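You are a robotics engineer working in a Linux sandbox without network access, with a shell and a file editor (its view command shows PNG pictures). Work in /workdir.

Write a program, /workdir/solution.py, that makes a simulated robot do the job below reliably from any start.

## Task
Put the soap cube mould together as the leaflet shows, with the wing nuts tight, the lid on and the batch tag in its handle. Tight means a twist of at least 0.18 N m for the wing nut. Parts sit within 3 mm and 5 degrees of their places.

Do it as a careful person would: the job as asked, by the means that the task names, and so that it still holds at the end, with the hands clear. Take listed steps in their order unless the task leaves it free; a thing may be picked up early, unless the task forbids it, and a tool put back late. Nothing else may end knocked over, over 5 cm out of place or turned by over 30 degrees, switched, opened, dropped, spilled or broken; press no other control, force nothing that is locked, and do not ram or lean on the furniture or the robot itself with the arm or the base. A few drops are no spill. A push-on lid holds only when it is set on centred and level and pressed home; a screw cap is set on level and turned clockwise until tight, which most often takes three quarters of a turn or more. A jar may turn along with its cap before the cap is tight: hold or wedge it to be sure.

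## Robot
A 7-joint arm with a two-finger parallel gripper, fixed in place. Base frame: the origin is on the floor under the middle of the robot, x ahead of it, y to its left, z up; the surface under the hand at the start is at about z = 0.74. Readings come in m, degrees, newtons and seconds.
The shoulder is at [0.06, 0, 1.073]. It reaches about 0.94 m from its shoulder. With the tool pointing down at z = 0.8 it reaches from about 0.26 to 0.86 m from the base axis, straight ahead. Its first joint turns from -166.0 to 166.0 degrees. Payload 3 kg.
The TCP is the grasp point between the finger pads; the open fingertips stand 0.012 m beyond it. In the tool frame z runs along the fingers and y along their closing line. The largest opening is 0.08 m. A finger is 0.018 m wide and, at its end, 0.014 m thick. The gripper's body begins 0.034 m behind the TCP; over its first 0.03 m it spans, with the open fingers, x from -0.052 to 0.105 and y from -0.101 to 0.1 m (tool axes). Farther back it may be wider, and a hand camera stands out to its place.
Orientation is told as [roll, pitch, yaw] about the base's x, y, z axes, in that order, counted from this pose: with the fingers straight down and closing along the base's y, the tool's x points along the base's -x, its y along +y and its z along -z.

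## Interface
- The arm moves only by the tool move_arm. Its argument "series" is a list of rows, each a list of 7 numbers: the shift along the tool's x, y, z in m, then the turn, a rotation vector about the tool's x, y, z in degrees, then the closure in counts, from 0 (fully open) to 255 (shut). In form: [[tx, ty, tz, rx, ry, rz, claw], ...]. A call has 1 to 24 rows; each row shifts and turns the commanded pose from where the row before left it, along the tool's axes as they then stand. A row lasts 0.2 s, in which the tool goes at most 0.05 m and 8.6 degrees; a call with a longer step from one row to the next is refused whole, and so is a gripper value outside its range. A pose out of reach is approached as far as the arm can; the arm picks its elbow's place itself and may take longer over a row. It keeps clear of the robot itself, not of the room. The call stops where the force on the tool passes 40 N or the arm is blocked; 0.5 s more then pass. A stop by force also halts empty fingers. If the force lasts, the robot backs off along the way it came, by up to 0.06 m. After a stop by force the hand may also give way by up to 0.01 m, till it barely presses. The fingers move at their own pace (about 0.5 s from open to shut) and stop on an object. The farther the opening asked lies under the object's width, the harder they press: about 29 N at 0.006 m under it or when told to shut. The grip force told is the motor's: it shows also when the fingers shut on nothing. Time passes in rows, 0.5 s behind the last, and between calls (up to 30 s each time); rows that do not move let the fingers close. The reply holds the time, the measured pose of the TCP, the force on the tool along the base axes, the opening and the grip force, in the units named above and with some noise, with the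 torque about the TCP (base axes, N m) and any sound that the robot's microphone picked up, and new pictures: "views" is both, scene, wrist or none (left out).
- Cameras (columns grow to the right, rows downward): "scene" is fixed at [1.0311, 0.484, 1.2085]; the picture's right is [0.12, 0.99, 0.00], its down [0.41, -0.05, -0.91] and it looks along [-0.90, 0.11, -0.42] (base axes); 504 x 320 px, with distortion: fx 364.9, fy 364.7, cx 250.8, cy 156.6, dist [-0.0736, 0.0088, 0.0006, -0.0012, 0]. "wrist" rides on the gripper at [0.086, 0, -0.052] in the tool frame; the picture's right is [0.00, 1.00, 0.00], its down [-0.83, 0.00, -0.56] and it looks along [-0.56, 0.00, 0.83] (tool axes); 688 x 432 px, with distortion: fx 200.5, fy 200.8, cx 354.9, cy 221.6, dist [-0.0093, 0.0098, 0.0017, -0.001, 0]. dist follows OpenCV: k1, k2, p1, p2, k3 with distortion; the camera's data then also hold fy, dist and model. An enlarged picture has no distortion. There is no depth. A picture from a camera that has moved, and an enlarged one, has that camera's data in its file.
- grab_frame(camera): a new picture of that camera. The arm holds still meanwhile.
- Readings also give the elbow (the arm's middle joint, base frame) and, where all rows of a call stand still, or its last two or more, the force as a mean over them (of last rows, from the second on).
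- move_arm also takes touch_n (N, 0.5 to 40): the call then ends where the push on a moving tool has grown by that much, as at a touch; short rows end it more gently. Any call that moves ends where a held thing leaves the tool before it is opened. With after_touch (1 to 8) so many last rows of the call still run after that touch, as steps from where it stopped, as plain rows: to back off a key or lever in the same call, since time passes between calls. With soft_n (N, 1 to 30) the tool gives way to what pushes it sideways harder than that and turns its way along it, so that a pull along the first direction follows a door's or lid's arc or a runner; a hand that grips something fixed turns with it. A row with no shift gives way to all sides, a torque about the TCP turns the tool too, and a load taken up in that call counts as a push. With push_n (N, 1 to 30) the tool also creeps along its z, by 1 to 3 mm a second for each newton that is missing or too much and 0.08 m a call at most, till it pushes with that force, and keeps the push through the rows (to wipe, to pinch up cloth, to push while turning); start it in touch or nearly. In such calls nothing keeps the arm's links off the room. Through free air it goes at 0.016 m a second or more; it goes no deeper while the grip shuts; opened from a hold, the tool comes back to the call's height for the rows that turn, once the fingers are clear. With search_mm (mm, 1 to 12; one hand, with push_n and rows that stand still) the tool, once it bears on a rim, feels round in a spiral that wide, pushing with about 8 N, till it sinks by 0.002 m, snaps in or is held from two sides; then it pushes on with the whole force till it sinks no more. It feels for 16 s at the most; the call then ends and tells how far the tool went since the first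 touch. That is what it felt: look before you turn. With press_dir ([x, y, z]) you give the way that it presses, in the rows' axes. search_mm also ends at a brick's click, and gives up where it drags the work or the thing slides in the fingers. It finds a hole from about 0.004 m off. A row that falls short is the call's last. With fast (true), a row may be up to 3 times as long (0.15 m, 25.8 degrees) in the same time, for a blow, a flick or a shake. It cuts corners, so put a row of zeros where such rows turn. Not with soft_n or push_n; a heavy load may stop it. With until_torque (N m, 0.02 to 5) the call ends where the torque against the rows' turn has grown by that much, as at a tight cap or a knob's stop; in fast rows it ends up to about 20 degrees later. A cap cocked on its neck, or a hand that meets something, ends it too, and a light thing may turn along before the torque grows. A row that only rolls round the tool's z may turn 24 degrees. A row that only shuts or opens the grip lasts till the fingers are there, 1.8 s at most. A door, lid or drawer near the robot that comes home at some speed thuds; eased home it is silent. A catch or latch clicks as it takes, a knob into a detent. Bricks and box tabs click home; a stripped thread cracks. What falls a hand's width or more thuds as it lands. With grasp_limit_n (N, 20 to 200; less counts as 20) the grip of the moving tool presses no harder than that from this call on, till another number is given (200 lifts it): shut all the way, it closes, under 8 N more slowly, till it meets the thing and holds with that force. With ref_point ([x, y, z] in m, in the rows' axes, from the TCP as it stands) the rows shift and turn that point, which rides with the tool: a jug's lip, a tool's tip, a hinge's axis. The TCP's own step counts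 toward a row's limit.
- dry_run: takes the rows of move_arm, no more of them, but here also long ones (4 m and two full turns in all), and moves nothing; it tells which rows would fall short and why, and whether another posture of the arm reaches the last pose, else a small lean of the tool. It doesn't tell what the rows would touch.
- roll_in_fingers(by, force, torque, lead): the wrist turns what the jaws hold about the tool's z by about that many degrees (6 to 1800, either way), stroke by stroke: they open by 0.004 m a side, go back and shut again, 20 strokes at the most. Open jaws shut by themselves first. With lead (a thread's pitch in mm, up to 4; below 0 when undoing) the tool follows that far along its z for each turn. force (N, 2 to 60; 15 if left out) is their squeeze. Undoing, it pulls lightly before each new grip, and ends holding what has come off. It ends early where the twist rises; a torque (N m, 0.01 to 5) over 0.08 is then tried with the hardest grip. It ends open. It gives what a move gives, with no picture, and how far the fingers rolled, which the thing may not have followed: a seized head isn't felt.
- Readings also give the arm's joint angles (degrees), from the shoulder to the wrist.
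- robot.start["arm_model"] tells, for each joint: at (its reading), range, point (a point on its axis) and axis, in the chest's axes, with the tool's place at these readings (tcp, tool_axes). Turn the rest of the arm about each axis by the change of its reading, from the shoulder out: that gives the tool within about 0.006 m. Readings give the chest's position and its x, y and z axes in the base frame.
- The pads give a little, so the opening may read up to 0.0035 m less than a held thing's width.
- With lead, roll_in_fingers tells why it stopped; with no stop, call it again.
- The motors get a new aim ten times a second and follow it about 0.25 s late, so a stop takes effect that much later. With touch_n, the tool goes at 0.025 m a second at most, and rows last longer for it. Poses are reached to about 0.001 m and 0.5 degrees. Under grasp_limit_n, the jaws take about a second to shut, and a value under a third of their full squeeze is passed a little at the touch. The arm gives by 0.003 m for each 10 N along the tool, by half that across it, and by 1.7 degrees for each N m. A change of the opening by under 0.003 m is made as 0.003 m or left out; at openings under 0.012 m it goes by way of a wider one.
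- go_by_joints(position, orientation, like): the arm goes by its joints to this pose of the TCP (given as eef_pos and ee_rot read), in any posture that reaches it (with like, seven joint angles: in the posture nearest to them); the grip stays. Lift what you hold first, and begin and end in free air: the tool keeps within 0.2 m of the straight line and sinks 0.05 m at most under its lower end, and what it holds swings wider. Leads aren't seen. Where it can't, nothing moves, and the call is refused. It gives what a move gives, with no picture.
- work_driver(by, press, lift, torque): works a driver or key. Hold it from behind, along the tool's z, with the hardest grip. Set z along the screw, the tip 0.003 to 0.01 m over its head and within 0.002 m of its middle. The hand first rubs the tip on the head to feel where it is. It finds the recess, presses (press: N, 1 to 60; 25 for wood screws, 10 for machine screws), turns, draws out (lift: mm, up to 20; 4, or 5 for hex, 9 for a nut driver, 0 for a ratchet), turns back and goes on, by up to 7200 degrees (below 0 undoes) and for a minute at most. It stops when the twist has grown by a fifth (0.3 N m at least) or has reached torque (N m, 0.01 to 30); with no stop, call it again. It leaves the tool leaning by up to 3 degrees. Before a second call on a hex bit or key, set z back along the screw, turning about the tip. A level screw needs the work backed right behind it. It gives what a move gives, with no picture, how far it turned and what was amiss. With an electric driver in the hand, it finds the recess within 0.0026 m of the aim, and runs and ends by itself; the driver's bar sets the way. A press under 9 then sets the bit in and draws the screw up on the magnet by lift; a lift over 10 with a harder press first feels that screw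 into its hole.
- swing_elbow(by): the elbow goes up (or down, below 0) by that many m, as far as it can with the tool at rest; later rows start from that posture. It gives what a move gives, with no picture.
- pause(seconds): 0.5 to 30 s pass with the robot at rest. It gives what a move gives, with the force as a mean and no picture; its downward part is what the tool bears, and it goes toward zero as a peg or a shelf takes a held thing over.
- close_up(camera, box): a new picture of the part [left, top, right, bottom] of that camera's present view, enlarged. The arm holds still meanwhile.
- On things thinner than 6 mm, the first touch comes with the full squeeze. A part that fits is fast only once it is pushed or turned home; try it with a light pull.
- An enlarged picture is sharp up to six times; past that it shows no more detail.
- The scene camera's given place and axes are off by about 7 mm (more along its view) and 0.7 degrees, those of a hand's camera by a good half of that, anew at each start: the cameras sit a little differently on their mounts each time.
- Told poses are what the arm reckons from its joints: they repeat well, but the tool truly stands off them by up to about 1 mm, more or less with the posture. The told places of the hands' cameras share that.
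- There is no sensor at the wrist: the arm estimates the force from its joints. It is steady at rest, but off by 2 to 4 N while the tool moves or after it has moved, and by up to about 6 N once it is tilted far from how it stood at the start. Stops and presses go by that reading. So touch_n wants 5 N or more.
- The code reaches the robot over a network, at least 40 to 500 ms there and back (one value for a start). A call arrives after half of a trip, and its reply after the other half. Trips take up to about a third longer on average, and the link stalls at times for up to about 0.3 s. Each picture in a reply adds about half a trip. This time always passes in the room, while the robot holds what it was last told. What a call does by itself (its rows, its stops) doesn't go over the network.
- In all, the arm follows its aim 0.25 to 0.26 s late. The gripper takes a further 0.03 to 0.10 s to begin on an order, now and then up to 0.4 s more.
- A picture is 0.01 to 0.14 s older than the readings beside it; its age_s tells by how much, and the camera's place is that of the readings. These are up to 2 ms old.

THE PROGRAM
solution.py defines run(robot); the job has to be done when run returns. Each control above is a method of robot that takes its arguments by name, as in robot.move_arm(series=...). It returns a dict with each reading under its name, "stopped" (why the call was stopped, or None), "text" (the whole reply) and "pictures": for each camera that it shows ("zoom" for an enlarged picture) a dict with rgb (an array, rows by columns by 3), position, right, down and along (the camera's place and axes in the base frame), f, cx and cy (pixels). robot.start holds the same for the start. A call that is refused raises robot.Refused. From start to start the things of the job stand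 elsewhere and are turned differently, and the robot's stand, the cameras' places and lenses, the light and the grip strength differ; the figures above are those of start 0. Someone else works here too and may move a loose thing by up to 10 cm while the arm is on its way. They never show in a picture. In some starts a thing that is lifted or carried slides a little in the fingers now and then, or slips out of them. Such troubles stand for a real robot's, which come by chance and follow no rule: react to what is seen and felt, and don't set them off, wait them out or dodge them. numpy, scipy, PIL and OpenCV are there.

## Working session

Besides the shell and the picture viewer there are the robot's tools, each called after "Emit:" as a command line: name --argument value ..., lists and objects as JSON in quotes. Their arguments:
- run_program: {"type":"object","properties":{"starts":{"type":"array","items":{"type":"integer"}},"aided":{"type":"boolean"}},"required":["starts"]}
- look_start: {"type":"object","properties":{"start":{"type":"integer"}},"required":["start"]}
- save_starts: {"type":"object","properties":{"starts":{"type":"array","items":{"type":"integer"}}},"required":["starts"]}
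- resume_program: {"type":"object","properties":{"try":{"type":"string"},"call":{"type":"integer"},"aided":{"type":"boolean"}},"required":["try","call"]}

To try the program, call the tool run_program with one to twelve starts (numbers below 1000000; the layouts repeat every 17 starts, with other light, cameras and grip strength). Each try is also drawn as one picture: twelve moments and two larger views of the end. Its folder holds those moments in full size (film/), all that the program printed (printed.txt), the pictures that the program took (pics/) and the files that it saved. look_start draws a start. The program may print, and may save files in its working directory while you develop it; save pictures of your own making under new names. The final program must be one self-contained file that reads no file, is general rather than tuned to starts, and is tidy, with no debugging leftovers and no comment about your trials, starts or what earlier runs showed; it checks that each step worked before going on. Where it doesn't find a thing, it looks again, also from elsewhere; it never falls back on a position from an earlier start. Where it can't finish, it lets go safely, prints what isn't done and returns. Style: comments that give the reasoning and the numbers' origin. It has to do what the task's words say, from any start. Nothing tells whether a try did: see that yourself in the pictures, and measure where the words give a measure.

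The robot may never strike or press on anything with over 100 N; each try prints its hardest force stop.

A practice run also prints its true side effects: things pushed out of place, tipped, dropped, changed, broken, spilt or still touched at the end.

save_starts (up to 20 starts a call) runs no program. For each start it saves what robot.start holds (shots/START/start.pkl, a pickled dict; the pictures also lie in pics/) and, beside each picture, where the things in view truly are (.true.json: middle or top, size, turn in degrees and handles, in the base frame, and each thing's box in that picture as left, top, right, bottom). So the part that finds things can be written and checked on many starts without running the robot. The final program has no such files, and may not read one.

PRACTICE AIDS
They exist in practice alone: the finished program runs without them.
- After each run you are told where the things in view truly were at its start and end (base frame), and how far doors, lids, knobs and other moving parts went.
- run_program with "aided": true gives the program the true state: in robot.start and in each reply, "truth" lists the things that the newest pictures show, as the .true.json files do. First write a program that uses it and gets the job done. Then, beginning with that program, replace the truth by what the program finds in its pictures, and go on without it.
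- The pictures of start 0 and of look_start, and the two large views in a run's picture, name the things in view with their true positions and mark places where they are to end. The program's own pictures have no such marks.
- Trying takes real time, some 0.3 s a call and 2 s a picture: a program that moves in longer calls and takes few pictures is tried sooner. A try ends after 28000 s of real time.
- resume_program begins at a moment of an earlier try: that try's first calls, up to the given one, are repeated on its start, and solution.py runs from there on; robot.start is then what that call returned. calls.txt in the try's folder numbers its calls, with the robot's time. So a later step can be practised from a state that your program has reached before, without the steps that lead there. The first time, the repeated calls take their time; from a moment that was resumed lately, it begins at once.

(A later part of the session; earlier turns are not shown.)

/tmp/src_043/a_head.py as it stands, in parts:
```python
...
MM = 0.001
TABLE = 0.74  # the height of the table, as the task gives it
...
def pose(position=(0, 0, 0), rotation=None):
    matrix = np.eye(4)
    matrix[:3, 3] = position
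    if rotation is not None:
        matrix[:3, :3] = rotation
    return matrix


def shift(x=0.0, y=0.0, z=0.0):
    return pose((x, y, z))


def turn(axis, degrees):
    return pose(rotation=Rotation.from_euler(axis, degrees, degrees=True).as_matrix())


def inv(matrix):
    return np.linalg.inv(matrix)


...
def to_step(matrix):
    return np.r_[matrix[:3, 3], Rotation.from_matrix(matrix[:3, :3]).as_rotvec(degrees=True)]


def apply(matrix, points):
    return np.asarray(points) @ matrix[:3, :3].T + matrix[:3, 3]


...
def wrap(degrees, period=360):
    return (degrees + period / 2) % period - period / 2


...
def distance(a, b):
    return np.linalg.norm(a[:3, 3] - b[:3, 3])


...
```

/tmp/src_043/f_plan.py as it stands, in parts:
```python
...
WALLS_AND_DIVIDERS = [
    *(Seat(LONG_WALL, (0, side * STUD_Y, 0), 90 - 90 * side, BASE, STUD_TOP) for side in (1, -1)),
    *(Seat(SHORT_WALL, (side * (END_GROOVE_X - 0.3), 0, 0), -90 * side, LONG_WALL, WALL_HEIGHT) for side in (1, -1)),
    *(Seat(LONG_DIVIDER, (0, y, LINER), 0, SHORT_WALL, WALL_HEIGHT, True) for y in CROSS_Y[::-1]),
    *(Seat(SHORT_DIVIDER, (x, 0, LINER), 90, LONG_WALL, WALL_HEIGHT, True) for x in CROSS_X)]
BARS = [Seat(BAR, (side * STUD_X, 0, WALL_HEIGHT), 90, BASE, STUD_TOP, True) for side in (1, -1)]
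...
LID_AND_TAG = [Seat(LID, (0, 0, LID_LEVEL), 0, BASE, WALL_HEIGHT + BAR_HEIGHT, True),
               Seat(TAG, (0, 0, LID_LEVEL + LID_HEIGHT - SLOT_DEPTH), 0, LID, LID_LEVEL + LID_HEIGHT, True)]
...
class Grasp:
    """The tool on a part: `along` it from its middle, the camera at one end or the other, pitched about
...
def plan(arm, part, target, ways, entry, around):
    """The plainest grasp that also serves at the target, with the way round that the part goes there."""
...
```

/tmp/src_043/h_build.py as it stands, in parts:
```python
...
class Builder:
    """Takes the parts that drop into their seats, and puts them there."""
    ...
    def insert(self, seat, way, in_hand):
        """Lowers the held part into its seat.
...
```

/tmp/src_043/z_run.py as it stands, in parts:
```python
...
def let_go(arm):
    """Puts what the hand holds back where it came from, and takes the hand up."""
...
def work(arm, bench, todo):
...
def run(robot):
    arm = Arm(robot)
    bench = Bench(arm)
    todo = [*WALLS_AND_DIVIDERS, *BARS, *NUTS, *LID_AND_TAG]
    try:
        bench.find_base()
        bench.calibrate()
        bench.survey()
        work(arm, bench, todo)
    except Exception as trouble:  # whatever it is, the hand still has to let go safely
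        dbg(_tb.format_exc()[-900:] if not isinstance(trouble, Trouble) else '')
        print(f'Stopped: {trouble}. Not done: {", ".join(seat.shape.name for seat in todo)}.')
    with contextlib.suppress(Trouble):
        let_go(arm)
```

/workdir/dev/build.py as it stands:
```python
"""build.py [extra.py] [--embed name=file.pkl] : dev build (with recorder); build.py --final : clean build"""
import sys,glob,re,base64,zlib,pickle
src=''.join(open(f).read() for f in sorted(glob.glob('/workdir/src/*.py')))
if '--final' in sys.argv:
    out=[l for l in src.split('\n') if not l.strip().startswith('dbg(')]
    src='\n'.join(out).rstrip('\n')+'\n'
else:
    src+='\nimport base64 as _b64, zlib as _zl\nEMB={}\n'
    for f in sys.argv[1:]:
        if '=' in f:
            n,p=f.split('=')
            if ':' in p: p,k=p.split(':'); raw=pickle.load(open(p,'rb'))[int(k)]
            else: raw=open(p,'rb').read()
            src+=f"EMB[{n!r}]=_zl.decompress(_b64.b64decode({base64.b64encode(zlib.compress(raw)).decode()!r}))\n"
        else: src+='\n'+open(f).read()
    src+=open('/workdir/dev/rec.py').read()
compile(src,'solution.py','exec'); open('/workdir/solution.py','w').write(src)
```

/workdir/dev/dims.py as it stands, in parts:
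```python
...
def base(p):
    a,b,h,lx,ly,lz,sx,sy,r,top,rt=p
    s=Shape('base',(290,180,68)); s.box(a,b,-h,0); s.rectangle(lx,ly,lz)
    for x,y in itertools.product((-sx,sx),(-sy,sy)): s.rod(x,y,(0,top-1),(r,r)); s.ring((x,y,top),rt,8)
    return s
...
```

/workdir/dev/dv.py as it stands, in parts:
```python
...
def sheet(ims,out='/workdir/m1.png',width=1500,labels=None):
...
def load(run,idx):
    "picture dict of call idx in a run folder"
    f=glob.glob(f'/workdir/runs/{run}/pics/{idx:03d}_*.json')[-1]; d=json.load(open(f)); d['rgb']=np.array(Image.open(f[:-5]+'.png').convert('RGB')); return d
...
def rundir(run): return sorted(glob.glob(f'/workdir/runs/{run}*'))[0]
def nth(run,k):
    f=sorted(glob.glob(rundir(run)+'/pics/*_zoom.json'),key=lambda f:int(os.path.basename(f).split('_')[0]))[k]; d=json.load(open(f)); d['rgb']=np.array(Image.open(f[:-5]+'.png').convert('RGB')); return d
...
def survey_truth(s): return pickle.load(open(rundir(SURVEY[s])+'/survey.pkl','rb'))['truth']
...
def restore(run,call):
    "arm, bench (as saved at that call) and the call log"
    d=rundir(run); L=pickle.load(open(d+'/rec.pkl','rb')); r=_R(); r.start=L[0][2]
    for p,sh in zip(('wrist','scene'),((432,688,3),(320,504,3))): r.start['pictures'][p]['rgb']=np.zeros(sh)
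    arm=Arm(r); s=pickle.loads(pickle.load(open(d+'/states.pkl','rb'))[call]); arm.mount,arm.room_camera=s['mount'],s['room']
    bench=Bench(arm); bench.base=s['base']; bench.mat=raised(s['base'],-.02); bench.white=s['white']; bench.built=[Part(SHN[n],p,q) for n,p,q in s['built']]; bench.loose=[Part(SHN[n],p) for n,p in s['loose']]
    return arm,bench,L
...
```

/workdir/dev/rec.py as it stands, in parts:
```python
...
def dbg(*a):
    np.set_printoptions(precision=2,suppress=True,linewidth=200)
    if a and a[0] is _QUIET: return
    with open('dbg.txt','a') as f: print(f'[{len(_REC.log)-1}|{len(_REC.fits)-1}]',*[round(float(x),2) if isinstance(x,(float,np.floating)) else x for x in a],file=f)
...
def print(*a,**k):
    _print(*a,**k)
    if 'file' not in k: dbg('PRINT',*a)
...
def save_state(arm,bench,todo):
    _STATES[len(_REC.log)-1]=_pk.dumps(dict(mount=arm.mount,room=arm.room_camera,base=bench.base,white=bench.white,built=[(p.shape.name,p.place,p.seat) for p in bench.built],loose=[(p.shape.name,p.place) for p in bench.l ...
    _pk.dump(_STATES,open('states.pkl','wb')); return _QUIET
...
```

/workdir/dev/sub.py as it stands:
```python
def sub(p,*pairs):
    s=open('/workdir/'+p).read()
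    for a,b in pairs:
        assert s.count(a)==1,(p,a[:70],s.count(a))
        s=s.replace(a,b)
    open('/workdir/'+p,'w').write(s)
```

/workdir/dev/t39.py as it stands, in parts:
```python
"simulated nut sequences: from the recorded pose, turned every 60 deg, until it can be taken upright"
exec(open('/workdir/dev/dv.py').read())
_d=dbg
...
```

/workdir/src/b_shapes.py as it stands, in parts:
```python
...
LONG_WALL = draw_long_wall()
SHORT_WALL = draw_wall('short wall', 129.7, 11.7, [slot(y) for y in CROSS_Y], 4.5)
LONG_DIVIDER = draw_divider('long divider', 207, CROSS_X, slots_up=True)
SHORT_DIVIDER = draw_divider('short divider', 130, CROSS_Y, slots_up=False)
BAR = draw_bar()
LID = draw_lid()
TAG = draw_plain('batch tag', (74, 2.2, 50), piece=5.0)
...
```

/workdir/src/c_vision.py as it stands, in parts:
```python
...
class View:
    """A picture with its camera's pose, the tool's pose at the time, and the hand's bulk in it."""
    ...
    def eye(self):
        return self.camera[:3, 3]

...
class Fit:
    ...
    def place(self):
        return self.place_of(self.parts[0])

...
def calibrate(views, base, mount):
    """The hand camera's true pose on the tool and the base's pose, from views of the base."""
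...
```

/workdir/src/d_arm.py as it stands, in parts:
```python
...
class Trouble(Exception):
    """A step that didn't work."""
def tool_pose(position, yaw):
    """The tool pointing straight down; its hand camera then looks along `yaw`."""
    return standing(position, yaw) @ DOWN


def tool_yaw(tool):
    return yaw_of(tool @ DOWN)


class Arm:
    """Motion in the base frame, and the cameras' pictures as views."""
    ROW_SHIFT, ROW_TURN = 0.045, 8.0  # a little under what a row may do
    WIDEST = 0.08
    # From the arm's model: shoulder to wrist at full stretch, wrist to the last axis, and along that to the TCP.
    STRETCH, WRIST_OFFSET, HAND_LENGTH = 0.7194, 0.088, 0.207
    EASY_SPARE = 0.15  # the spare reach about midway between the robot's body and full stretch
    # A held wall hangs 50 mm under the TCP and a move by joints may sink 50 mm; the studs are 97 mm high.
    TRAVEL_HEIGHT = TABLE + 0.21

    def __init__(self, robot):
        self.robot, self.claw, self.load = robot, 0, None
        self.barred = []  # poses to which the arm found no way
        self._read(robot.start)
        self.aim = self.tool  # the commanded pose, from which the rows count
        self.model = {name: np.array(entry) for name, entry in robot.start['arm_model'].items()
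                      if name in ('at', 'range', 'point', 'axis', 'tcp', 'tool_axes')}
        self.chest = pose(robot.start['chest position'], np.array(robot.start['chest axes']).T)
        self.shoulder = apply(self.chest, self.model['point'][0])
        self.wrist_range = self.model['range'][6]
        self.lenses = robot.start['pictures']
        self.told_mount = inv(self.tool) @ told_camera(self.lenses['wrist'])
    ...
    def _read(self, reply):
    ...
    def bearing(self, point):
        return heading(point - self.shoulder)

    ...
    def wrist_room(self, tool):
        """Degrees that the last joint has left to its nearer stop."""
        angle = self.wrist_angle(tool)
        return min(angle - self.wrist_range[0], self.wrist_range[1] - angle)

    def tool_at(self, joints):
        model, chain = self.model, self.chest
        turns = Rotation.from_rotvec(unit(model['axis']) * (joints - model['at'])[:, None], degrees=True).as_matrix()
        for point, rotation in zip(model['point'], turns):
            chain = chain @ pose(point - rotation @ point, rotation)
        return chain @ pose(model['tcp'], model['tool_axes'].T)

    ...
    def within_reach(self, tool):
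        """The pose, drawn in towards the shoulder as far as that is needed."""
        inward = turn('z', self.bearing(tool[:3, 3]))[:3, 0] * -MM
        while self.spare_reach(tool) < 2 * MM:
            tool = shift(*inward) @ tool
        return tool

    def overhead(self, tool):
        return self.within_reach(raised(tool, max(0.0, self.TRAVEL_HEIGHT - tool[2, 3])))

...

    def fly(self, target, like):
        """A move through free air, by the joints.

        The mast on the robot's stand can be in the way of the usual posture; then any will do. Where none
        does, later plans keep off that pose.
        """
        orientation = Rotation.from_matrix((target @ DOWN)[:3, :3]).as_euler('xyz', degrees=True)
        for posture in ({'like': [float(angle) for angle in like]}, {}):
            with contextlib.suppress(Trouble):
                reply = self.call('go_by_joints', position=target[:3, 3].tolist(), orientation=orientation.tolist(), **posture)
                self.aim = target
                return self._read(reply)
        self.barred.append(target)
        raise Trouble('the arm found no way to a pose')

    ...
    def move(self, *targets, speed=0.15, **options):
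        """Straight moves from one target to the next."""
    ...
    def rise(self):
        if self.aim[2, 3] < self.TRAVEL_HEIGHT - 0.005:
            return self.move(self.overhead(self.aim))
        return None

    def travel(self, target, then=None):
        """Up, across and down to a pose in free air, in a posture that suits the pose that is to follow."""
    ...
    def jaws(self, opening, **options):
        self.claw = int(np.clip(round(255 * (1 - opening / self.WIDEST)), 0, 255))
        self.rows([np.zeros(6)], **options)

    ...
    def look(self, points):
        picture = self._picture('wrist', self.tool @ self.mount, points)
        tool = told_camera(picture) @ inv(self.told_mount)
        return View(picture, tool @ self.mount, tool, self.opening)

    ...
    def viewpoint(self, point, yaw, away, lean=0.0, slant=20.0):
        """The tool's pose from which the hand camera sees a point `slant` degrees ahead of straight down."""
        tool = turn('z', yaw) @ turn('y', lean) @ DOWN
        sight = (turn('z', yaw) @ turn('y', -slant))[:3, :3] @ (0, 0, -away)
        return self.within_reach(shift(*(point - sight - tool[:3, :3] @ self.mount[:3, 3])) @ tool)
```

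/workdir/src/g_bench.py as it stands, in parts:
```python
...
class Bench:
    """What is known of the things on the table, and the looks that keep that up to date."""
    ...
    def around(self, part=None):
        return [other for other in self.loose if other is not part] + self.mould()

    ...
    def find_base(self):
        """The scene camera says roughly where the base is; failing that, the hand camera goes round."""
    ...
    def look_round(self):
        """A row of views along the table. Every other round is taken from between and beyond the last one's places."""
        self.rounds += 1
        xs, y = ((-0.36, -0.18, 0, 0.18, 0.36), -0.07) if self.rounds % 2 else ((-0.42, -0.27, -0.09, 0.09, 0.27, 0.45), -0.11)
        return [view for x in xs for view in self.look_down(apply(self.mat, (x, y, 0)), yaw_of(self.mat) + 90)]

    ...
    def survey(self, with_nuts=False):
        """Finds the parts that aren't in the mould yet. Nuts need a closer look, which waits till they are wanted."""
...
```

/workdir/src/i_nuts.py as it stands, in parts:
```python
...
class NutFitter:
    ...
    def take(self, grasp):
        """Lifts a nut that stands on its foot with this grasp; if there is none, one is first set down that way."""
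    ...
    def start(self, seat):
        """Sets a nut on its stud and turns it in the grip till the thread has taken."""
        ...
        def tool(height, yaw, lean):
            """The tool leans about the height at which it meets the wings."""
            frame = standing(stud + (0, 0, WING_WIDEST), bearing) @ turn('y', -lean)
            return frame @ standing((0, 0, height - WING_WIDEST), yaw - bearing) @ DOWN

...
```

Emit:
run_program --starts '[82,41]'

```text
start 82: the program ran to its end; ended at 50 s after 9 calls; force stops 0; side effects: none; picture: runs/048_start82/film.png
truly, at the start (base frame, m): cube mould base middle [0.165, 0.72, 0.793], turned 0.0 degrees; long mould wall middle [-0.115, 0.615, 0.774], turned 0.0 degrees; short mould wall middle [0.52, 0.655, 0.774], turned -90.0 degrees; long divider middle [0.46, 0.8, 0.771], turned 0.0 degrees; clamp bar middle [0.165, 0.585, 0.762], turned 90.0 degrees; long mould wall middle [-0.115, 0.56, 0.774], turned 180.0 degrees; short mould wall middle [0.565, 0.655, 0.774], turned 90.0 degrees; long divider middle [0.46, 0.758, 0.771], turned 0.0 degrees; clamp bar middle [0.165, 0.523, 0.762], turned 90.0 degrees; short divider middle [0.35, 0.655, 0.771], turned 90.0 degrees; short divider middle [0.391, 0.655, 0.771], turned 90.0 degrees; short divider middle [0.432, 0.655, 0.771], turned 90.0 degrees; short divider middle [0.473, 0.655, 0.771], turned 90.0 degrees; mould lid middle [-0.19, 0.776, 0.767], turned 131.0 degrees; batch tag middle [0.535, 0.54, 0.774], turned 0.0 degrees; wing nut middle [0.3, 0.545, 0.758], turned 90.0 degrees
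truly, at the end (base frame, m): cube mould base middle [0.165, 0.72, 0.793], turned 0.0 degrees; long mould wall middle [-0.115, 0.615, 0.774], turned 0.0 degrees; short mould wall middle [0.52, 0.655, 0.774], turned -90.0 degrees; long divider middle [0.46, 0.8, 0.771], turned 0.0 degrees; clamp bar middle [0.165, 0.585, 0.762], turned 90.0 degrees; long mould wall middle [-0.115, 0.56, 0.774], turned 180.0 degrees; short mould wall middle [0.565, 0.655, 0.774], turned 90.0 degrees; long divider middle [0.46, 0.758, 0.771], turned 0.0 degrees; clamp bar middle [0.165, 0.523, 0.762], turned 90.0 degrees; short divider middle [0.35, 0.655, 0.771], turned 90.0 degrees; short divider middle [0.391, 0.655, 0.771], turned 90.0 degrees; short divider middle [0.432, 0.655, 0.771], turned 90.0 degrees; short divider middle [0.473, 0.655, 0.771], turned 90.0 degrees; mould lid middle [-0.19, 0.776, 0.767], turned 131.0 degrees; batch tag middle [0.535, 0.54, 0.774], turned 0.0 degrees; wing nut middle [0.3, 0.545, 0.758], turned 90.0 degrees
real s 22 cpu 0

start 41: the program ran to its end; ended at 49 s after 9 calls; force stops 0; side effects: none; picture: runs/048_start41/film.png
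truly, at the start (base frame, m): cube mould base middle [0.145, 0.729, 0.793], turned -2.0 degrees; long mould wall middle [-0.139, 0.635, 0.774], turned -2.0 degrees; short mould wall middle [0.497, 0.65, 0.774], turned -92.0 degrees; long divider middle [0.443, 0.797, 0.771], turned -2.0 degrees; clamp bar middle [0.14, 0.594, 0.762], turned 88.0 degrees; long mould wall middle [-0.141, 0.58, 0.774], turned 178.0 degrees; short mould wall middle [0.542, 0.648, 0.774], turned 88.0 degrees; long divider middle [0.441, 0.755, 0.771], turned -2.0 degrees; clamp bar middle [0.137, 0.532, 0.762], turned 88.0 degrees; short divider middle [0.327, 0.656, 0.771], turned 88.0 degrees; short divider middle [0.368, 0.655, 0.771], turned 88.0 degrees; short divider middle [0.409, 0.653, 0.771], turned 88.0 degrees; short divider middle [0.45, 0.652, 0.771], turned 88.0 degrees; mould lid middle [-0.18, 0.781, 0.767], turned -94.0 degrees; batch tag middle [0.507, 0.534, 0.774], turned -2.0 degrees; wing nut middle [0.288, 0.494, 0.758], turned 55.0 degrees
truly, at the end (base frame, m): cube mould base middle [0.145, 0.729, 0.793], turned -2.0 degrees; long mould wall middle [-0.139, 0.635, 0.774], turned -2.0 degrees; short mould wall middle [0.497, 0.65, 0.774], turned -92.0 degrees; long divider middle [0.443, 0.797, 0.771], turned -2.0 degrees; clamp bar middle [0.14, 0.594, 0.762], turned 88.0 degrees; long mould wall middle [-0.141, 0.58, 0.774], turned 178.0 degrees; short mould wall middle [0.542, 0.648, 0.774], turned 88.0 degrees; long divider middle [0.441, 0.755, 0.771], turned -2.0 degrees; clamp bar middle [0.137, 0.532, 0.762], turned 88.0 degrees; short divider middle [0.327, 0.656, 0.771], turned 88.0 degrees; short divider middle [0.368, 0.655, 0.771], turned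 88.0 degrees; short divider middle [0.409, 0.653, 0.771], turned 88.0 degrees; short divider middle [0.45, 0.652, 0.771], turned 88.0 degrees; mould lid middle [-0.18, 0.781, 0.767], turned -94.0 degrees; batch tag middle [0.507, 0.534, 0.774], turned -2.0 degrees; wing nut middle [0.288, 0.494, 0.758], turned 55.0 degrees
real s 21 cpu 0
```

```bash
cd /workdir && cat runs/048*/dbg.txt | cut -c1-200
```

```text
[1|-1] None [-0.28  0.32  1.1 ] [ 61.6 -39.   63.4 128.3  35.5  74.7 108.3] [-0.086, -0.1151, 1.3418]
[2|-1] None [-0.28  0.2   1.12] [ 78.6 -57.4  53.2 137.   42.5  87.  111.8] [-0.052, -0.2219, 1.285]
[3|-1] None [-0.28  0.1   1.2 ] [ 75.  -76.8  44.2 129.   47.7 113.3 111.2] [-0.0718, -0.269, 1.2029]
[4|-1] None [-0.23  0.01  1.25] [ 83.3 -82.2  33.4 127.   41.9 125.2 115.9] [-0.0201, -0.296, 1.184]
[5|-1] None [-0.12  0.01  1.25] [ 89.1 -87.2  21.8 136.1  27.9 127.2 108. ] [0.025, -0.3111, 1.1651]
[6|-1] None [-0.    0.08  1.25] [ 90.9 -81.9   7.6 142.4   8.7 119.   96.2] [0.054, -0.301, 1.1982]
[7|-1] None [0.1 0.3 1.2] [ 88.3 -47.2  -3.9 140.6  -2.9  86.4  85.8] [0.0609, -0.1761, 1.3481]
[9|-1] [ 80.6  52.6   2.6  38.3  -2.  109.    0.2]
[9|-1] PRINT real s 21 cpu 0
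[1|-1] None [-0.28  0.33  1.1 ] [ 55.1 -44.1  66.3 126.5  40.5  78.3 103.9] [-0.114, -0.1179, 1.3229]
[2|-1] None [-0.28  0.2   1.12] [ 76.6 -59.1  53.8 136.5  43.8  88.6 110.4] [-0.062, -0.2239, 1.2771]
[3|-1] None [-0.28  0.1   1.2 ] [ 74.4 -77.2  44.2 128.8  48.  113.9 110.8] [-0.075, -0.269, 1.201]
[4|-1] None [-0.23  0.01  1.25] [ 82.7 -82.4  33.3 127.   42.  125.6 115.4] [-0.023, -0.2961, 1.1829]
[5|-1] None [-0.12  0.01  1.25] [ 88.6 -87.1  21.9 136.   27.9 127.4 107.6] [0.021, -0.3108, 1.165]
[6|-1] None [-0.    0.08  1.25] [ 90.4 -81.8   7.8 142.3   8.8 119.1  95.9] [0.051, -0.3009, 1.1991]
[7|-1] None [0.1 0.3 1.2] [ 86.9 -47.   -3.  140.5  -2.2  86.5  85. ] [0.0549, -0.175, 1.349]
[9|-1] [ 80.4  54.7   3.3  34.7  -2.5 110.8   0.1]
[9|-1] PRINT real s 22 cpu 0
```

```bash
cd /workdir && cat > /tmp/t.py <<'EOF'
import pickle,glob,numpy as np
S={}
for f in glob.glob('/workdir/runs/*/rec.pkl'):
    s=int(f.split('start')[-1].split('/')[0])
    if s in S: continue
    r=pickle.load(open(f,'rb'))[0][2]
    if r.get('t')==0: S[s]=r
for f in glob.glob('/workdir/shots/*/start.pkl'): S[int(f.split('/')[-2])]=pickle.load(open(f,'rb'))
out=[]
for s,r in S.items():
    P=np.array(r['arm_model']['point'])+r['chest position']; e,w=P[3],P[4]
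    x=e[0]+(w[0]-e[0])*(.175-e[1])/(w[1]-e[1]); out.append((round(x,3),s,np.round(r['eef_pos'],2).tolist(),round(r['ee_rot'][2]),np.round(P[0],2).tolist()))
for o in sorted(out)[:9]+sorted(out)[-3:]: print(o)
print(len(out))
EOF
python3 /tmp/t.py
```

```text
(np.float64(-0.138), 41, [-0.16, 0.34, 1.1], 0, [0.06, 0.0, 1.07])
(np.float64(-0.133), 82, [-0.14, 0.35, 1.1], 0, [0.06, 0.0, 1.07])
(np.float64(-0.04), 16, [-0.04, 0.48, 1.09], 0, [0.06, 0.0, 1.07])
(np.float64(-0.04), 66, [-0.2, 0.46, 1.05], 0, [0.06, 0.0, 1.07])
(np.float64(-0.034), 4, [-0.18, 0.45, 1.07], 0, [0.06, 0.0, 1.07])
(np.float64(-0.034), 38, [-0.17, 0.45, 1.06], 0, [0.06, -0.0, 1.07])
(np.float64(-0.03), 70, [-0.14, 0.47, 1.07], 0, [0.06, 0.0, 1.07])
(np.float64(-0.025), 14, [-0.08, 0.45, 1.04], 0, [0.06, -0.0, 1.07])
(np.float64(-0.021), 3, [-0.07, 0.4, 1.06], 0, [0.06, -0.0, 1.07])
(np.float64(0.416), 68, [0.4, 0.17, 1.06], 0, [0.06, 0.0, 1.07])
(np.float64(0.497), 43, [0.42, 0.14, 1.02], 0, [0.06, 0.0, 1.07])
(np.float64(1.554), 9, [0.55, 0.06, 1.02], 0, [0.06, 0.0, 1.07])
45
```

```bash
cd /workdir && cat > /tmp/e.py <<'EOF'
exec(open('/workdir/dev/sub.py').read())
sub('src/d_arm.py',
('''    TRAVEL_HEIGHT = TABLE + 0.21
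''','''    TRAVEL_HEIGHT = TABLE + 0.21
    # The mast on the robot's stand, and a way for the hand that keeps 25 mm off it: behind it, then over the shoulder.
    MAST = (-0.17, 0.175)
    ROUND_MAST = ((-0.28, 0.33, 1.1), (-0.28, 0.2, 1.12), (-0.28, 0.1, 1.2), (-0.23, 0.01, 1.25), (-0.12, 0.01, 1.25),
                  (0, 0.08, 1.25), (0.1, 0.3, 1.2))
'''),
('''    def fly(self, target, like):
''','''    def unhook(self):
        """The arm can begin with the mast in the hollow of its forearm, 90 mm from the wrist. No move by joints
        leads out of that. The way round is slow and ends at a touch, as the room may be close behind the stand."""
        hollow = apply(self.chest, self.model['point'][4] - 0.09 * self.model['axis'][4])
        if np.linalg.norm(hollow[:2] - self.MAST) < 0.085:
            if self.move(*(tool_pose(point, 0) for point in self.ROUND_MAST), speed=0.1, touch_n=15):
                raise Trouble('the arm did not get round its mast')

    def fly(self, target, like):
'''))
sub('src/z_run.py',("        bench.find_base()\n","        arm.unhook()\n        bench.find_base()\n"))
EOF
python3 /tmp/e.py
grep -n "arm.lenses\['scene'\]" src/*.py; python3 dev/build.py
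```

```text
src/g_bench.py:48:        for overview in itertools.chain([View(arm.lenses['scene'], arm.room_camera)], overviews):
```

```bash
cd /workdir
python3 - <<'EOF'
exec(open('/workdir/dev/dv.py').read())
for t in survey_truth(0):
    if t['name'] in ('wing nut','clamp bar'): print(t); break
print({t['name'] for t in survey_truth(0)})
for t in survey_truth(5):
    if t['name'] in ('wing nut',): print(t)
arm,bench,L=restore('043_start70',40)
arm.model['range']
def ik(tool,start):
    low,high=(arm.model['range']+(8,-8)).T; low[2],high[2]=-10,10
    f=lambda q: to_step(inv(tool)@arm.tool_at(q))/np.repeat((MM,.2),3)
    r=least_squares(f,np.clip(start,low+1,high-1),bounds=(low,high),max_nfev=60); return r.x.round(),round(np.abs(r.fun).max(),1)
print(bench.base[:3,3])
for x in (.45,.55):
  for z in (0,.21):
    for face in (0,180):
      P=bench.base@shift(x,-.24,-.027+z)@turn('x',90)@turn('z',face); T=P@Grasp(SHORT_DIVIDER,0,0,0,0,0).tool
      print(x,z,face,T[:3,3],T[:3,0],T[:3,2],*[ik(T,np.array([35,45,0,90,-80,60,j7])) for j7 in (-130,40)])
EOF
```

```text
{'name': 'clamp bar', 'centre': [0.165, 0.535, 0.762], 'size': [0.036, 0.172, 0.01], 'yaw': 90.0, 'tilt': 0, 'foot_top_z': [0.757, 0.767]}
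{'short divider', 'long divider', 'wing nut', 'long mould wall', 'short mould wall', 'cube mould base', 'batch tag', 'clamp bar', 'mould lid'}
{'name': 'wing nut', 'centre': [0.438, 0.376, 0.747], 'size': [0.033, 0.017, 0.019], 'yaw': 168.0, 'tilt': 95, 'foot_top_z': [0.733, 0.761]}
[0.19 0.72 0.77]
0.45 0 0 [0.63 0.43 0.74] [-1.    0.03 -0.  ] [ 0.03  1.   -0.  ] (array([  25.,   90.,   10.,   35., -103.,  -25., -201.]), np.float64(161.9)) (array([ 16.,  67.,   8.,  87., 106.,  74., -67.]), np.float64(0.0))
0.45 0 180 [0.63 0.43 0.74] [ 1.   -0.03 -0.  ] [ 0.03  1.   -0.  ] (array([  18.,   91.,   10.,   37.,   81.,   76., -201.]), np.float64(82.8)) (array([ 21.,  78.,  10.,  61., -86., -25., -48.]), np.float64(184.5))
0.45 0.21 0 [0.63 0.43 0.95] [-1.    0.03 -0.  ] [ 0.03  1.   -0.  ] (array([  21.,   48.,   10.,   79.,  -99.,  -25., -201.]), np.float64(162.7)) (array([ 21.,  42.,  10.,  99., -60., -25., 111.]), np.float64(169.4))
0.45 0.21 180 [0.63 0.43 0.95] [ 1.   -0.03 -0.  ] [ 0.03  1.   -0.  ] (array([ 20.,  45.,  10.,  88., -83., -25., -42.]), np.float64(163.2)) (array([ 20.,  45.,  10.,  88., -83., -25., -42.]), np.float64(163.2))
0.55 0 0 [0.73 0.42 0.74] [-1.    0.03 -0.  ] [ 0.03  1.   -0.  ] (array([  21.,   91.,   10.,   32., -101.,  -25., -201.]), np.float64(152.3)) (array([ 14.,  81.,  10.,  57.,  97.,  71., -51.]), np.float64(1.3))
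0.55 0 180 [0.73 0.42 0.74] [ 1.   -0.03 -0.  ] [ 0.03  1.   -0.  ] (array([  23.,   91.,  -10.,   33.,  104.,   75., -201.]), np.float64(60.3)) (array([ 21.,  91.,  10.,  37., -87., -25., -39.]), np.float64(151.4))
0.55 0.21 0 [0.73 0.42 0.95] [-1.    0.03 -0.  ] [ 0.03  1.   -0.  ] (array([  19.,   65.,   10.,   53.,  -97.,  -25., -201.]), np.float64(156.0)) (array([ 19.,  55.,  10.,  80., -59., -25., 111.]), np.float64(157.3))
0.55 0.21 180 [0.73 0.42 0.95] [ 1.   -0.03 -0.  ] [ 0.03  1.   -0.  ] (array([  25.,   64.,  -10.,   57.,  102.,   80., -201.]), np.float64(44.4)) (array([ 19.,  62.,  10.,  61., -88., -25., -32.]), np.float64(153.2))
```

```bash
cd /workdir && cat > dev/x_drop.py <<'EOF'
def drop_on_way(arm,target,f,speed=.2):
    arm.rise(); a=arm.aim; b=arm.overhead(target); d=b[:3,3]-a[:3,3]
    dy=np.clip(wrap(tool_yaw(b)-tool_yaw(a)),-arm.wrist_room(a)+10,arm.wrist_room(a)-10)
    P=lambda u: arm.within_reach(shift(*(a[:3,3]+u*d))@turn('z',u*dy)@pose(rotation=a[:3,:3]))
    n=int(max(3,np.linalg.norm(d)/(.2*speed),abs(dy)/7)); path=[P((k+1)/n) for k in range(n)]
    steps=[to_step(inv(p)@q) for p,q in zip([a,*path],path)][:24]; k=int(f*len(steps))
    op=int(round(255*(1-(arm.opening+.02)/.08)))
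    r=arm.call('move_arm',series=[[*map(float,s),arm.claw if i<k else op] for i,s in enumerate(steps)])
    arm.claw=op; arm._read(r); arm.aim=arm.tool; arm.load=None; dbg('INJECTED DROP',round(f,2))
EOF
cat > dev/x_data.py <<'EOF'
def run(robot):
    arm=Arm(robot); bench=Bench(arm); todo=[*WALLS_AND_DIVIDERS,*BARS,*LID_AND_TAG]
    rng=np.random.default_rng(int(abs(arm.tool[0,3])*1e4))
    arm.unhook(); bench.find_base(); bench.calibrate(); bench.survey()
    k=PLAN[min(PLAN,key=lambda x:np.linalg.norm(np.array(x)-arm.model['tcp'][:2]))]
    work(arm,bench,todo[:k]); B=Builder(arm,bench); rest=todo[k:]; done=[]
    for shape in dict.fromkeys([rest[0].shape]+[[LONG_WALL,SHORT_WALL,LONG_DIVIDER,SHORT_DIVIDER,BAR,LID,TAG][i] for i in rng.permutation(7)]):
        seat=next((s for s in rest if s.shape is shape),None)
        if seat is None or len(done)>=4: continue
        try:
            target=bench.base@seat.place; part=min((p for p in bench.loose if p.shape is shape),key=lambda p:(-round(p.place[2,3]/.009),distance(p.place,target)))
            grasp,way=plan(arm,part,target,seat.ways,seat.entry,bench.around(part)); B.take(part,grasp); bench.loose.remove(part)
            drop_on_way(arm,target@way@grasp.tool,rng.uniform(.05,1)); done.append(shape.name); dbg('dropped',shape.name)
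        except Trouble as e: dbg('fail',shape.name,e); let_go(arm)
    arm.jaws(.08); dbg(save_state(arm,bench,todo)); truth=[]
    _c=arm.call
    def call(c,**a):
        r=_c(c,**a)
        if c=='close_up':
            t=r.get('truth',[]); truth.extend(t['things'] if isinstance(t,dict) else t)
        return r
    arm.call=call
    V=bench.look_round()+bench.look_round(); pk=lambda V:[(v.ordinal,v.tool,v.camera,v._o) for v in V]
    T=list({(t['name'],tuple(np.round(t['centre'],2))):t for t in truth}.values()); close=[]
    known=[p.place@np.r_[0,0,p.shape.size[2]/2,1] for p in bench.around()]
    for t in T:
        if t['name'] in ('wing nut','cube mould base') or min(np.linalg.norm(q[:3]-t['centre']) for q in known)<.008: continue
        c=np.array(t['centre']); W=[]; dbg('FALLEN',t)
        for side in (-60,0,60):
            with contextlib.suppress(Trouble):
                arm.travel(arm.viewpoint(c,arm.bearing(c)+side,.3,slant=28 if side else 5,lean=0 if side else 15)); W.append(arm.look(c+.15*np.r_[np.eye(3)[:2],-np.eye(3)[:2]]))
        close.append((t,pk(W)))
    _pk.dump(dict(views=pk(V),close=close,truth=T,dropped=done),open('fallen.pkl','wb'))
EOF
python3 - <<'EOF'
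import pickle
P={}
for s,k in ((1,0),(2,0),(3,2),(5,2),(8,4),(10,4),(11,6),(15,6),(12,8),(13,10)):
    r=pickle.load(open(f'/workdir/shots/{s}/start.pkl','rb')); P[tuple(round(float(x),3) for x in r['arm_model']['tcp'][:2])]=k
open('/workdir/dev/x_data.py','a').write(f'PLAN={P}\n'); print(P)
EOF
python3 dev/build.py dev/x_drop.py dev/x_data.py
```

```text
{(0.281, 0.407): 0, (0.136, 0.409): 0, (-0.073, 0.396): 2, (0.259, 0.477): 2, (-0.075, 0.408): 4, (0.142, 0.508): 4, (0.146, 0.354): 6, (0.15, 0.407): 6, (0.177, 0.369): 8, (0.133, 0.413): 10}
```

Emit:
run_program --starts '[1,3]' --aided true

```text
start 1: the program ran to its end; ended at 229 s after 162 calls; force stops 0; side effects: none; picture: runs/049_start1/film.png
truly, at the start (base frame, m): cube mould base middle [0.16, 0.622, 0.793], turned 0.0 degrees; long mould wall middle [-0.158, 0.519, 0.774], turned -3.0 degrees; short mould wall middle [0.515, 0.557, 0.774], turned -90.0 degrees; long divider middle [0.455, 0.702, 0.771], turned 0.0 degrees; clamp bar middle [0.16, 0.487, 0.762], turned 90.0 degrees; long mould wall middle [-0.097, 0.415, 0.774], turned -8.0 degrees; short mould wall middle [0.56, 0.558, 0.774], turned 90.0 degrees; long divider middle [0.455, 0.66, 0.771], turned 0.0 degrees; clamp bar middle [0.16, 0.425, 0.762], turned 90.0 degrees; short divider middle [0.345, 0.557, 0.771], turned 90.0 degrees; short divider middle [0.386, 0.557, 0.771], turned 90.0 degrees; short divider middle [0.427, 0.557, 0.771], turned 90.0 degrees; short divider middle [0.468, 0.557, 0.771], turned 90.0 degrees; mould lid middle [-0.13, 0.685, 0.767], turned -8.0 degrees; batch tag middle [0.53, 0.443, 0.774], turned 0.0 degrees; wing nut middle [0.347, 0.442, 0.758], turned -175.0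 degrees
truly, at the end (base frame, m): cube mould base middle [0.16, 0.622, 0.793], turned 0.0 degrees; long mould wall middle [0.221, 0.545, 0.779], turned 40.0 degrees; short mould wall middle [0.515, 0.557, 0.774], turned -90.0 degrees; long divider middle [0.455, 0.705, 0.771], turned 0.0 degrees; clamp bar middle [0.16, 0.487, 0.762], turned 90.0 degrees; long mould wall middle [-0.097, 0.415, 0.774], turned -8.0 degrees; short mould wall middle [0.56, 0.558, 0.774], turned 90.0 degrees; long divider middle [0.307, 0.673, 0.781], turned 7.0 degrees; clamp bar middle [0.16, 0.425, 0.762], turned 90.0 degrees; short divider middle [0.347, 0.557, 0.771], turned 90.0 degrees; short divider middle [0.386, 0.557, 0.771], turned 90.0 degrees; short divider middle [0.427, 0.557, 0.771], turned 90.0 degrees; short divider middle [0.468, 0.557, 0.771], turned 90.0 degrees; mould lid middle [0.026, 0.645, 0.824], turned 1.0 degrees; batch tag middle [0.173, 0.623, 0.77], turned -24.0 degrees; wing nut middle [0.347, 0.442, 0.758], turned -175.0 degrees
real s 162 cpu 24

start 3: the program ran to its end; ended at 364 s after 228 calls; force stops 0; side effects: none; picture: runs/049_start3/film.png
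truly, at the start (base frame, m): cube mould base middle [0.116, 0.678, 0.793], turned -1.0 degrees; long mould wall middle [-0.166, 0.579, 0.774], turned -1.0 degrees; short mould wall middle [0.469, 0.605, 0.774], turned -91.0 degrees; long divider middle [0.413, 0.752, 0.771], turned -1.0 degrees; clamp bar middle [0.113, 0.543, 0.762], turned 89.0 degrees; long mould wall middle [-0.21, 0.469, 0.774], turned 171.0 degrees; short mould wall middle [0.515, 0.604, 0.774], turned 89.0 degrees; long divider middle [0.412, 0.71, 0.771], turned -1.0 degrees; clamp bar middle [0.112, 0.481, 0.762], turned 89.0 degrees; short divider middle [0.299, 0.609, 0.771], turned 89.0 degrees; short divider middle [0.34, 0.608, 0.771], turned 89.0 degrees; short divider middle [0.381, 0.607, 0.771], turned 89.0 degrees; short divider middle [0.422, 0.606, 0.771], turned 89.0 degrees; mould lid middle [-0.188, 0.718, 0.767], turned -179.0 degrees; batch tag middle [0.482, 0.49, 0.774], turned -1.0 degrees; wing nut middle [0.247, 0.5, 0.758], turned 89.0 degrees
truly, at the end (base frame, m): cube mould base middle [0.116, 0.678, 0.793], turned -1.0 degrees; long mould wall middle [0.118, 0.748, 0.794], turned -1.0 degrees; short mould wall middle [0.314, 0.672, 0.799], turned -92.0 degrees; long divider middle [0.413, 0.752, 0.771], turned -1.0 degrees; clamp bar middle [0.154, 0.545, 0.762], turned 96.0 degrees; long mould wall middle [0.114, 0.609, 0.794], turned 179.0 degrees; short mould wall middle [0.515, 0.604, 0.774], turned 89.0 degrees; long divider middle [0.412, 0.712, 0.771], turned -1.0 degrees; clamp bar middle [0.112, 0.481, 0.762], turned 89.0 degrees; short divider middle [0.301, 0.609, 0.771], turned 89.0 degrees; short divider middle [0.34, 0.608, 0.771], turned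 89.0 degrees; short divider middle [0.381, 0.607, 0.771], turned 89.0 degrees; short divider middle [0.422, 0.606, 0.771], turned 89.0 degrees; mould lid middle [-0.122, 0.713, 0.798], turned 178.0 degrees; batch tag middle [0.219, 0.595, 0.794], turned 179.0 degrees; wing nut middle [0.247, 0.5, 0.758], turned 89.0 degrees
real s 277 cpu 27
```

```bash
cd /workdir && grep -hE 'FALLEN|fail|INJ' runs/049*/dbg.txt | cut -c1-200; cat > dev/fl.py <<'EOF'
exec(open('/workdir/dev/dv.py').read())
def fallen(run):
    d=pickle.load(open(rundir(run)+'/fallen.pkl','rb')); mk=lambda L:[View(nth(run,o),c,t,op) for o,t,c,op in L]
    S=pickle.load(open(rundir(run)+'/states.pkl','rb')); arm,bench,L=restore(run,max(S))
    return arm,bench,mk(d['views']),[(t,mk(W)) for t,W in d['close']],d
EOF
python3 - <<'EOF'
exec(open('/workdir/dev/fl.py').read())
ims=[]
for r in ('049_start1','049_start3'):
    arm,bench,V,C,d=fallen(r); ims+=[V[2].rgb,V[3].rgb]
sheet(ims,width=1400)
EOF
```

```text
[49|34] INJECTED DROP 0.72
[60|35] INJECTED DROP 0.71
[64|36] fail short divider the short divider is not where it was
[76|37] INJECTED DROP 0.48
[80|38] fail clamp bar the clamp bar is not where it was
[92|39] INJECTED DROP 0.86
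[126|39] FALLEN {'name': 'long mould wall', 'centre': [0.221, 0.545, 0.779], 'size': [0.276, 0.02, 0.05], 'yaw': 40.0, 'tilt': 90, 'foot_top_z': [0.769, 0.789]}
[135|39] FALLEN {'name': 'long divider', 'centre': [0.307, 0.673, 0.781], 'size': [0.207, 0.003, 0.044], 'yaw': 7.0, 'tilt': 61, 'foot_top_z': [0.768, 0.794]}
[144|39] FALLEN {'name': 'mould lid', 'centre': [0.026, 0.645, 0.824], 'size': [0.209, 0.16, 0.036], 'yaw': 1.0, 'tilt': 32, 'foot_top_z': [0.754, 0.894]}
[153|39] FALLEN {'name': 'batch tag', 'centre': [0.173, 0.623, 0.77], 'size': [0.074, 0.002, 0.05], 'yaw': -24.0, 'tilt': 90, 'foot_top_z': [0.769, 0.771]}
[125|55] INJECTED DROP 0.66
[136|56] INJECTED DROP 0.26
[147|57] INJECTED DROP 0.39
[158|58] INJECTED DROP 0.51
[192|58] FALLEN {'name': 'short mould wall', 'centre': [0.314, 0.672, 0.799], 'size': [0.13, 0.012, 0.05], 'yaw': -92.0, 'tilt': 26, 'foot_top_z': [0.748, 0.851]}
[201|58] FALLEN {'name': 'clamp bar', 'centre': [0.154, 0.545, 0.762], 'size': [0.036, 0.172, 0.01], 'yaw': 96.0, 'tilt': 0, 'foot_top_z': [0.757, 0.767]}
[210|58] FALLEN {'name': 'mould lid', 'centre': [-0.122, 0.713, 0.798], 'size': [0.209, 0.16, 0.036], 'yaw': 178.0, 'tilt': 19, 'foot_top_z': [0.746, 0.849]}
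[219|58] FALLEN {'name': 'batch tag', 'centre': [0.219, 0.595, 0.794], 'size': [0.074, 0.002, 0.05], 'yaw': 179.0, 'tilt': 180, 'foot_top_z': [0.769, 0.819]}
```

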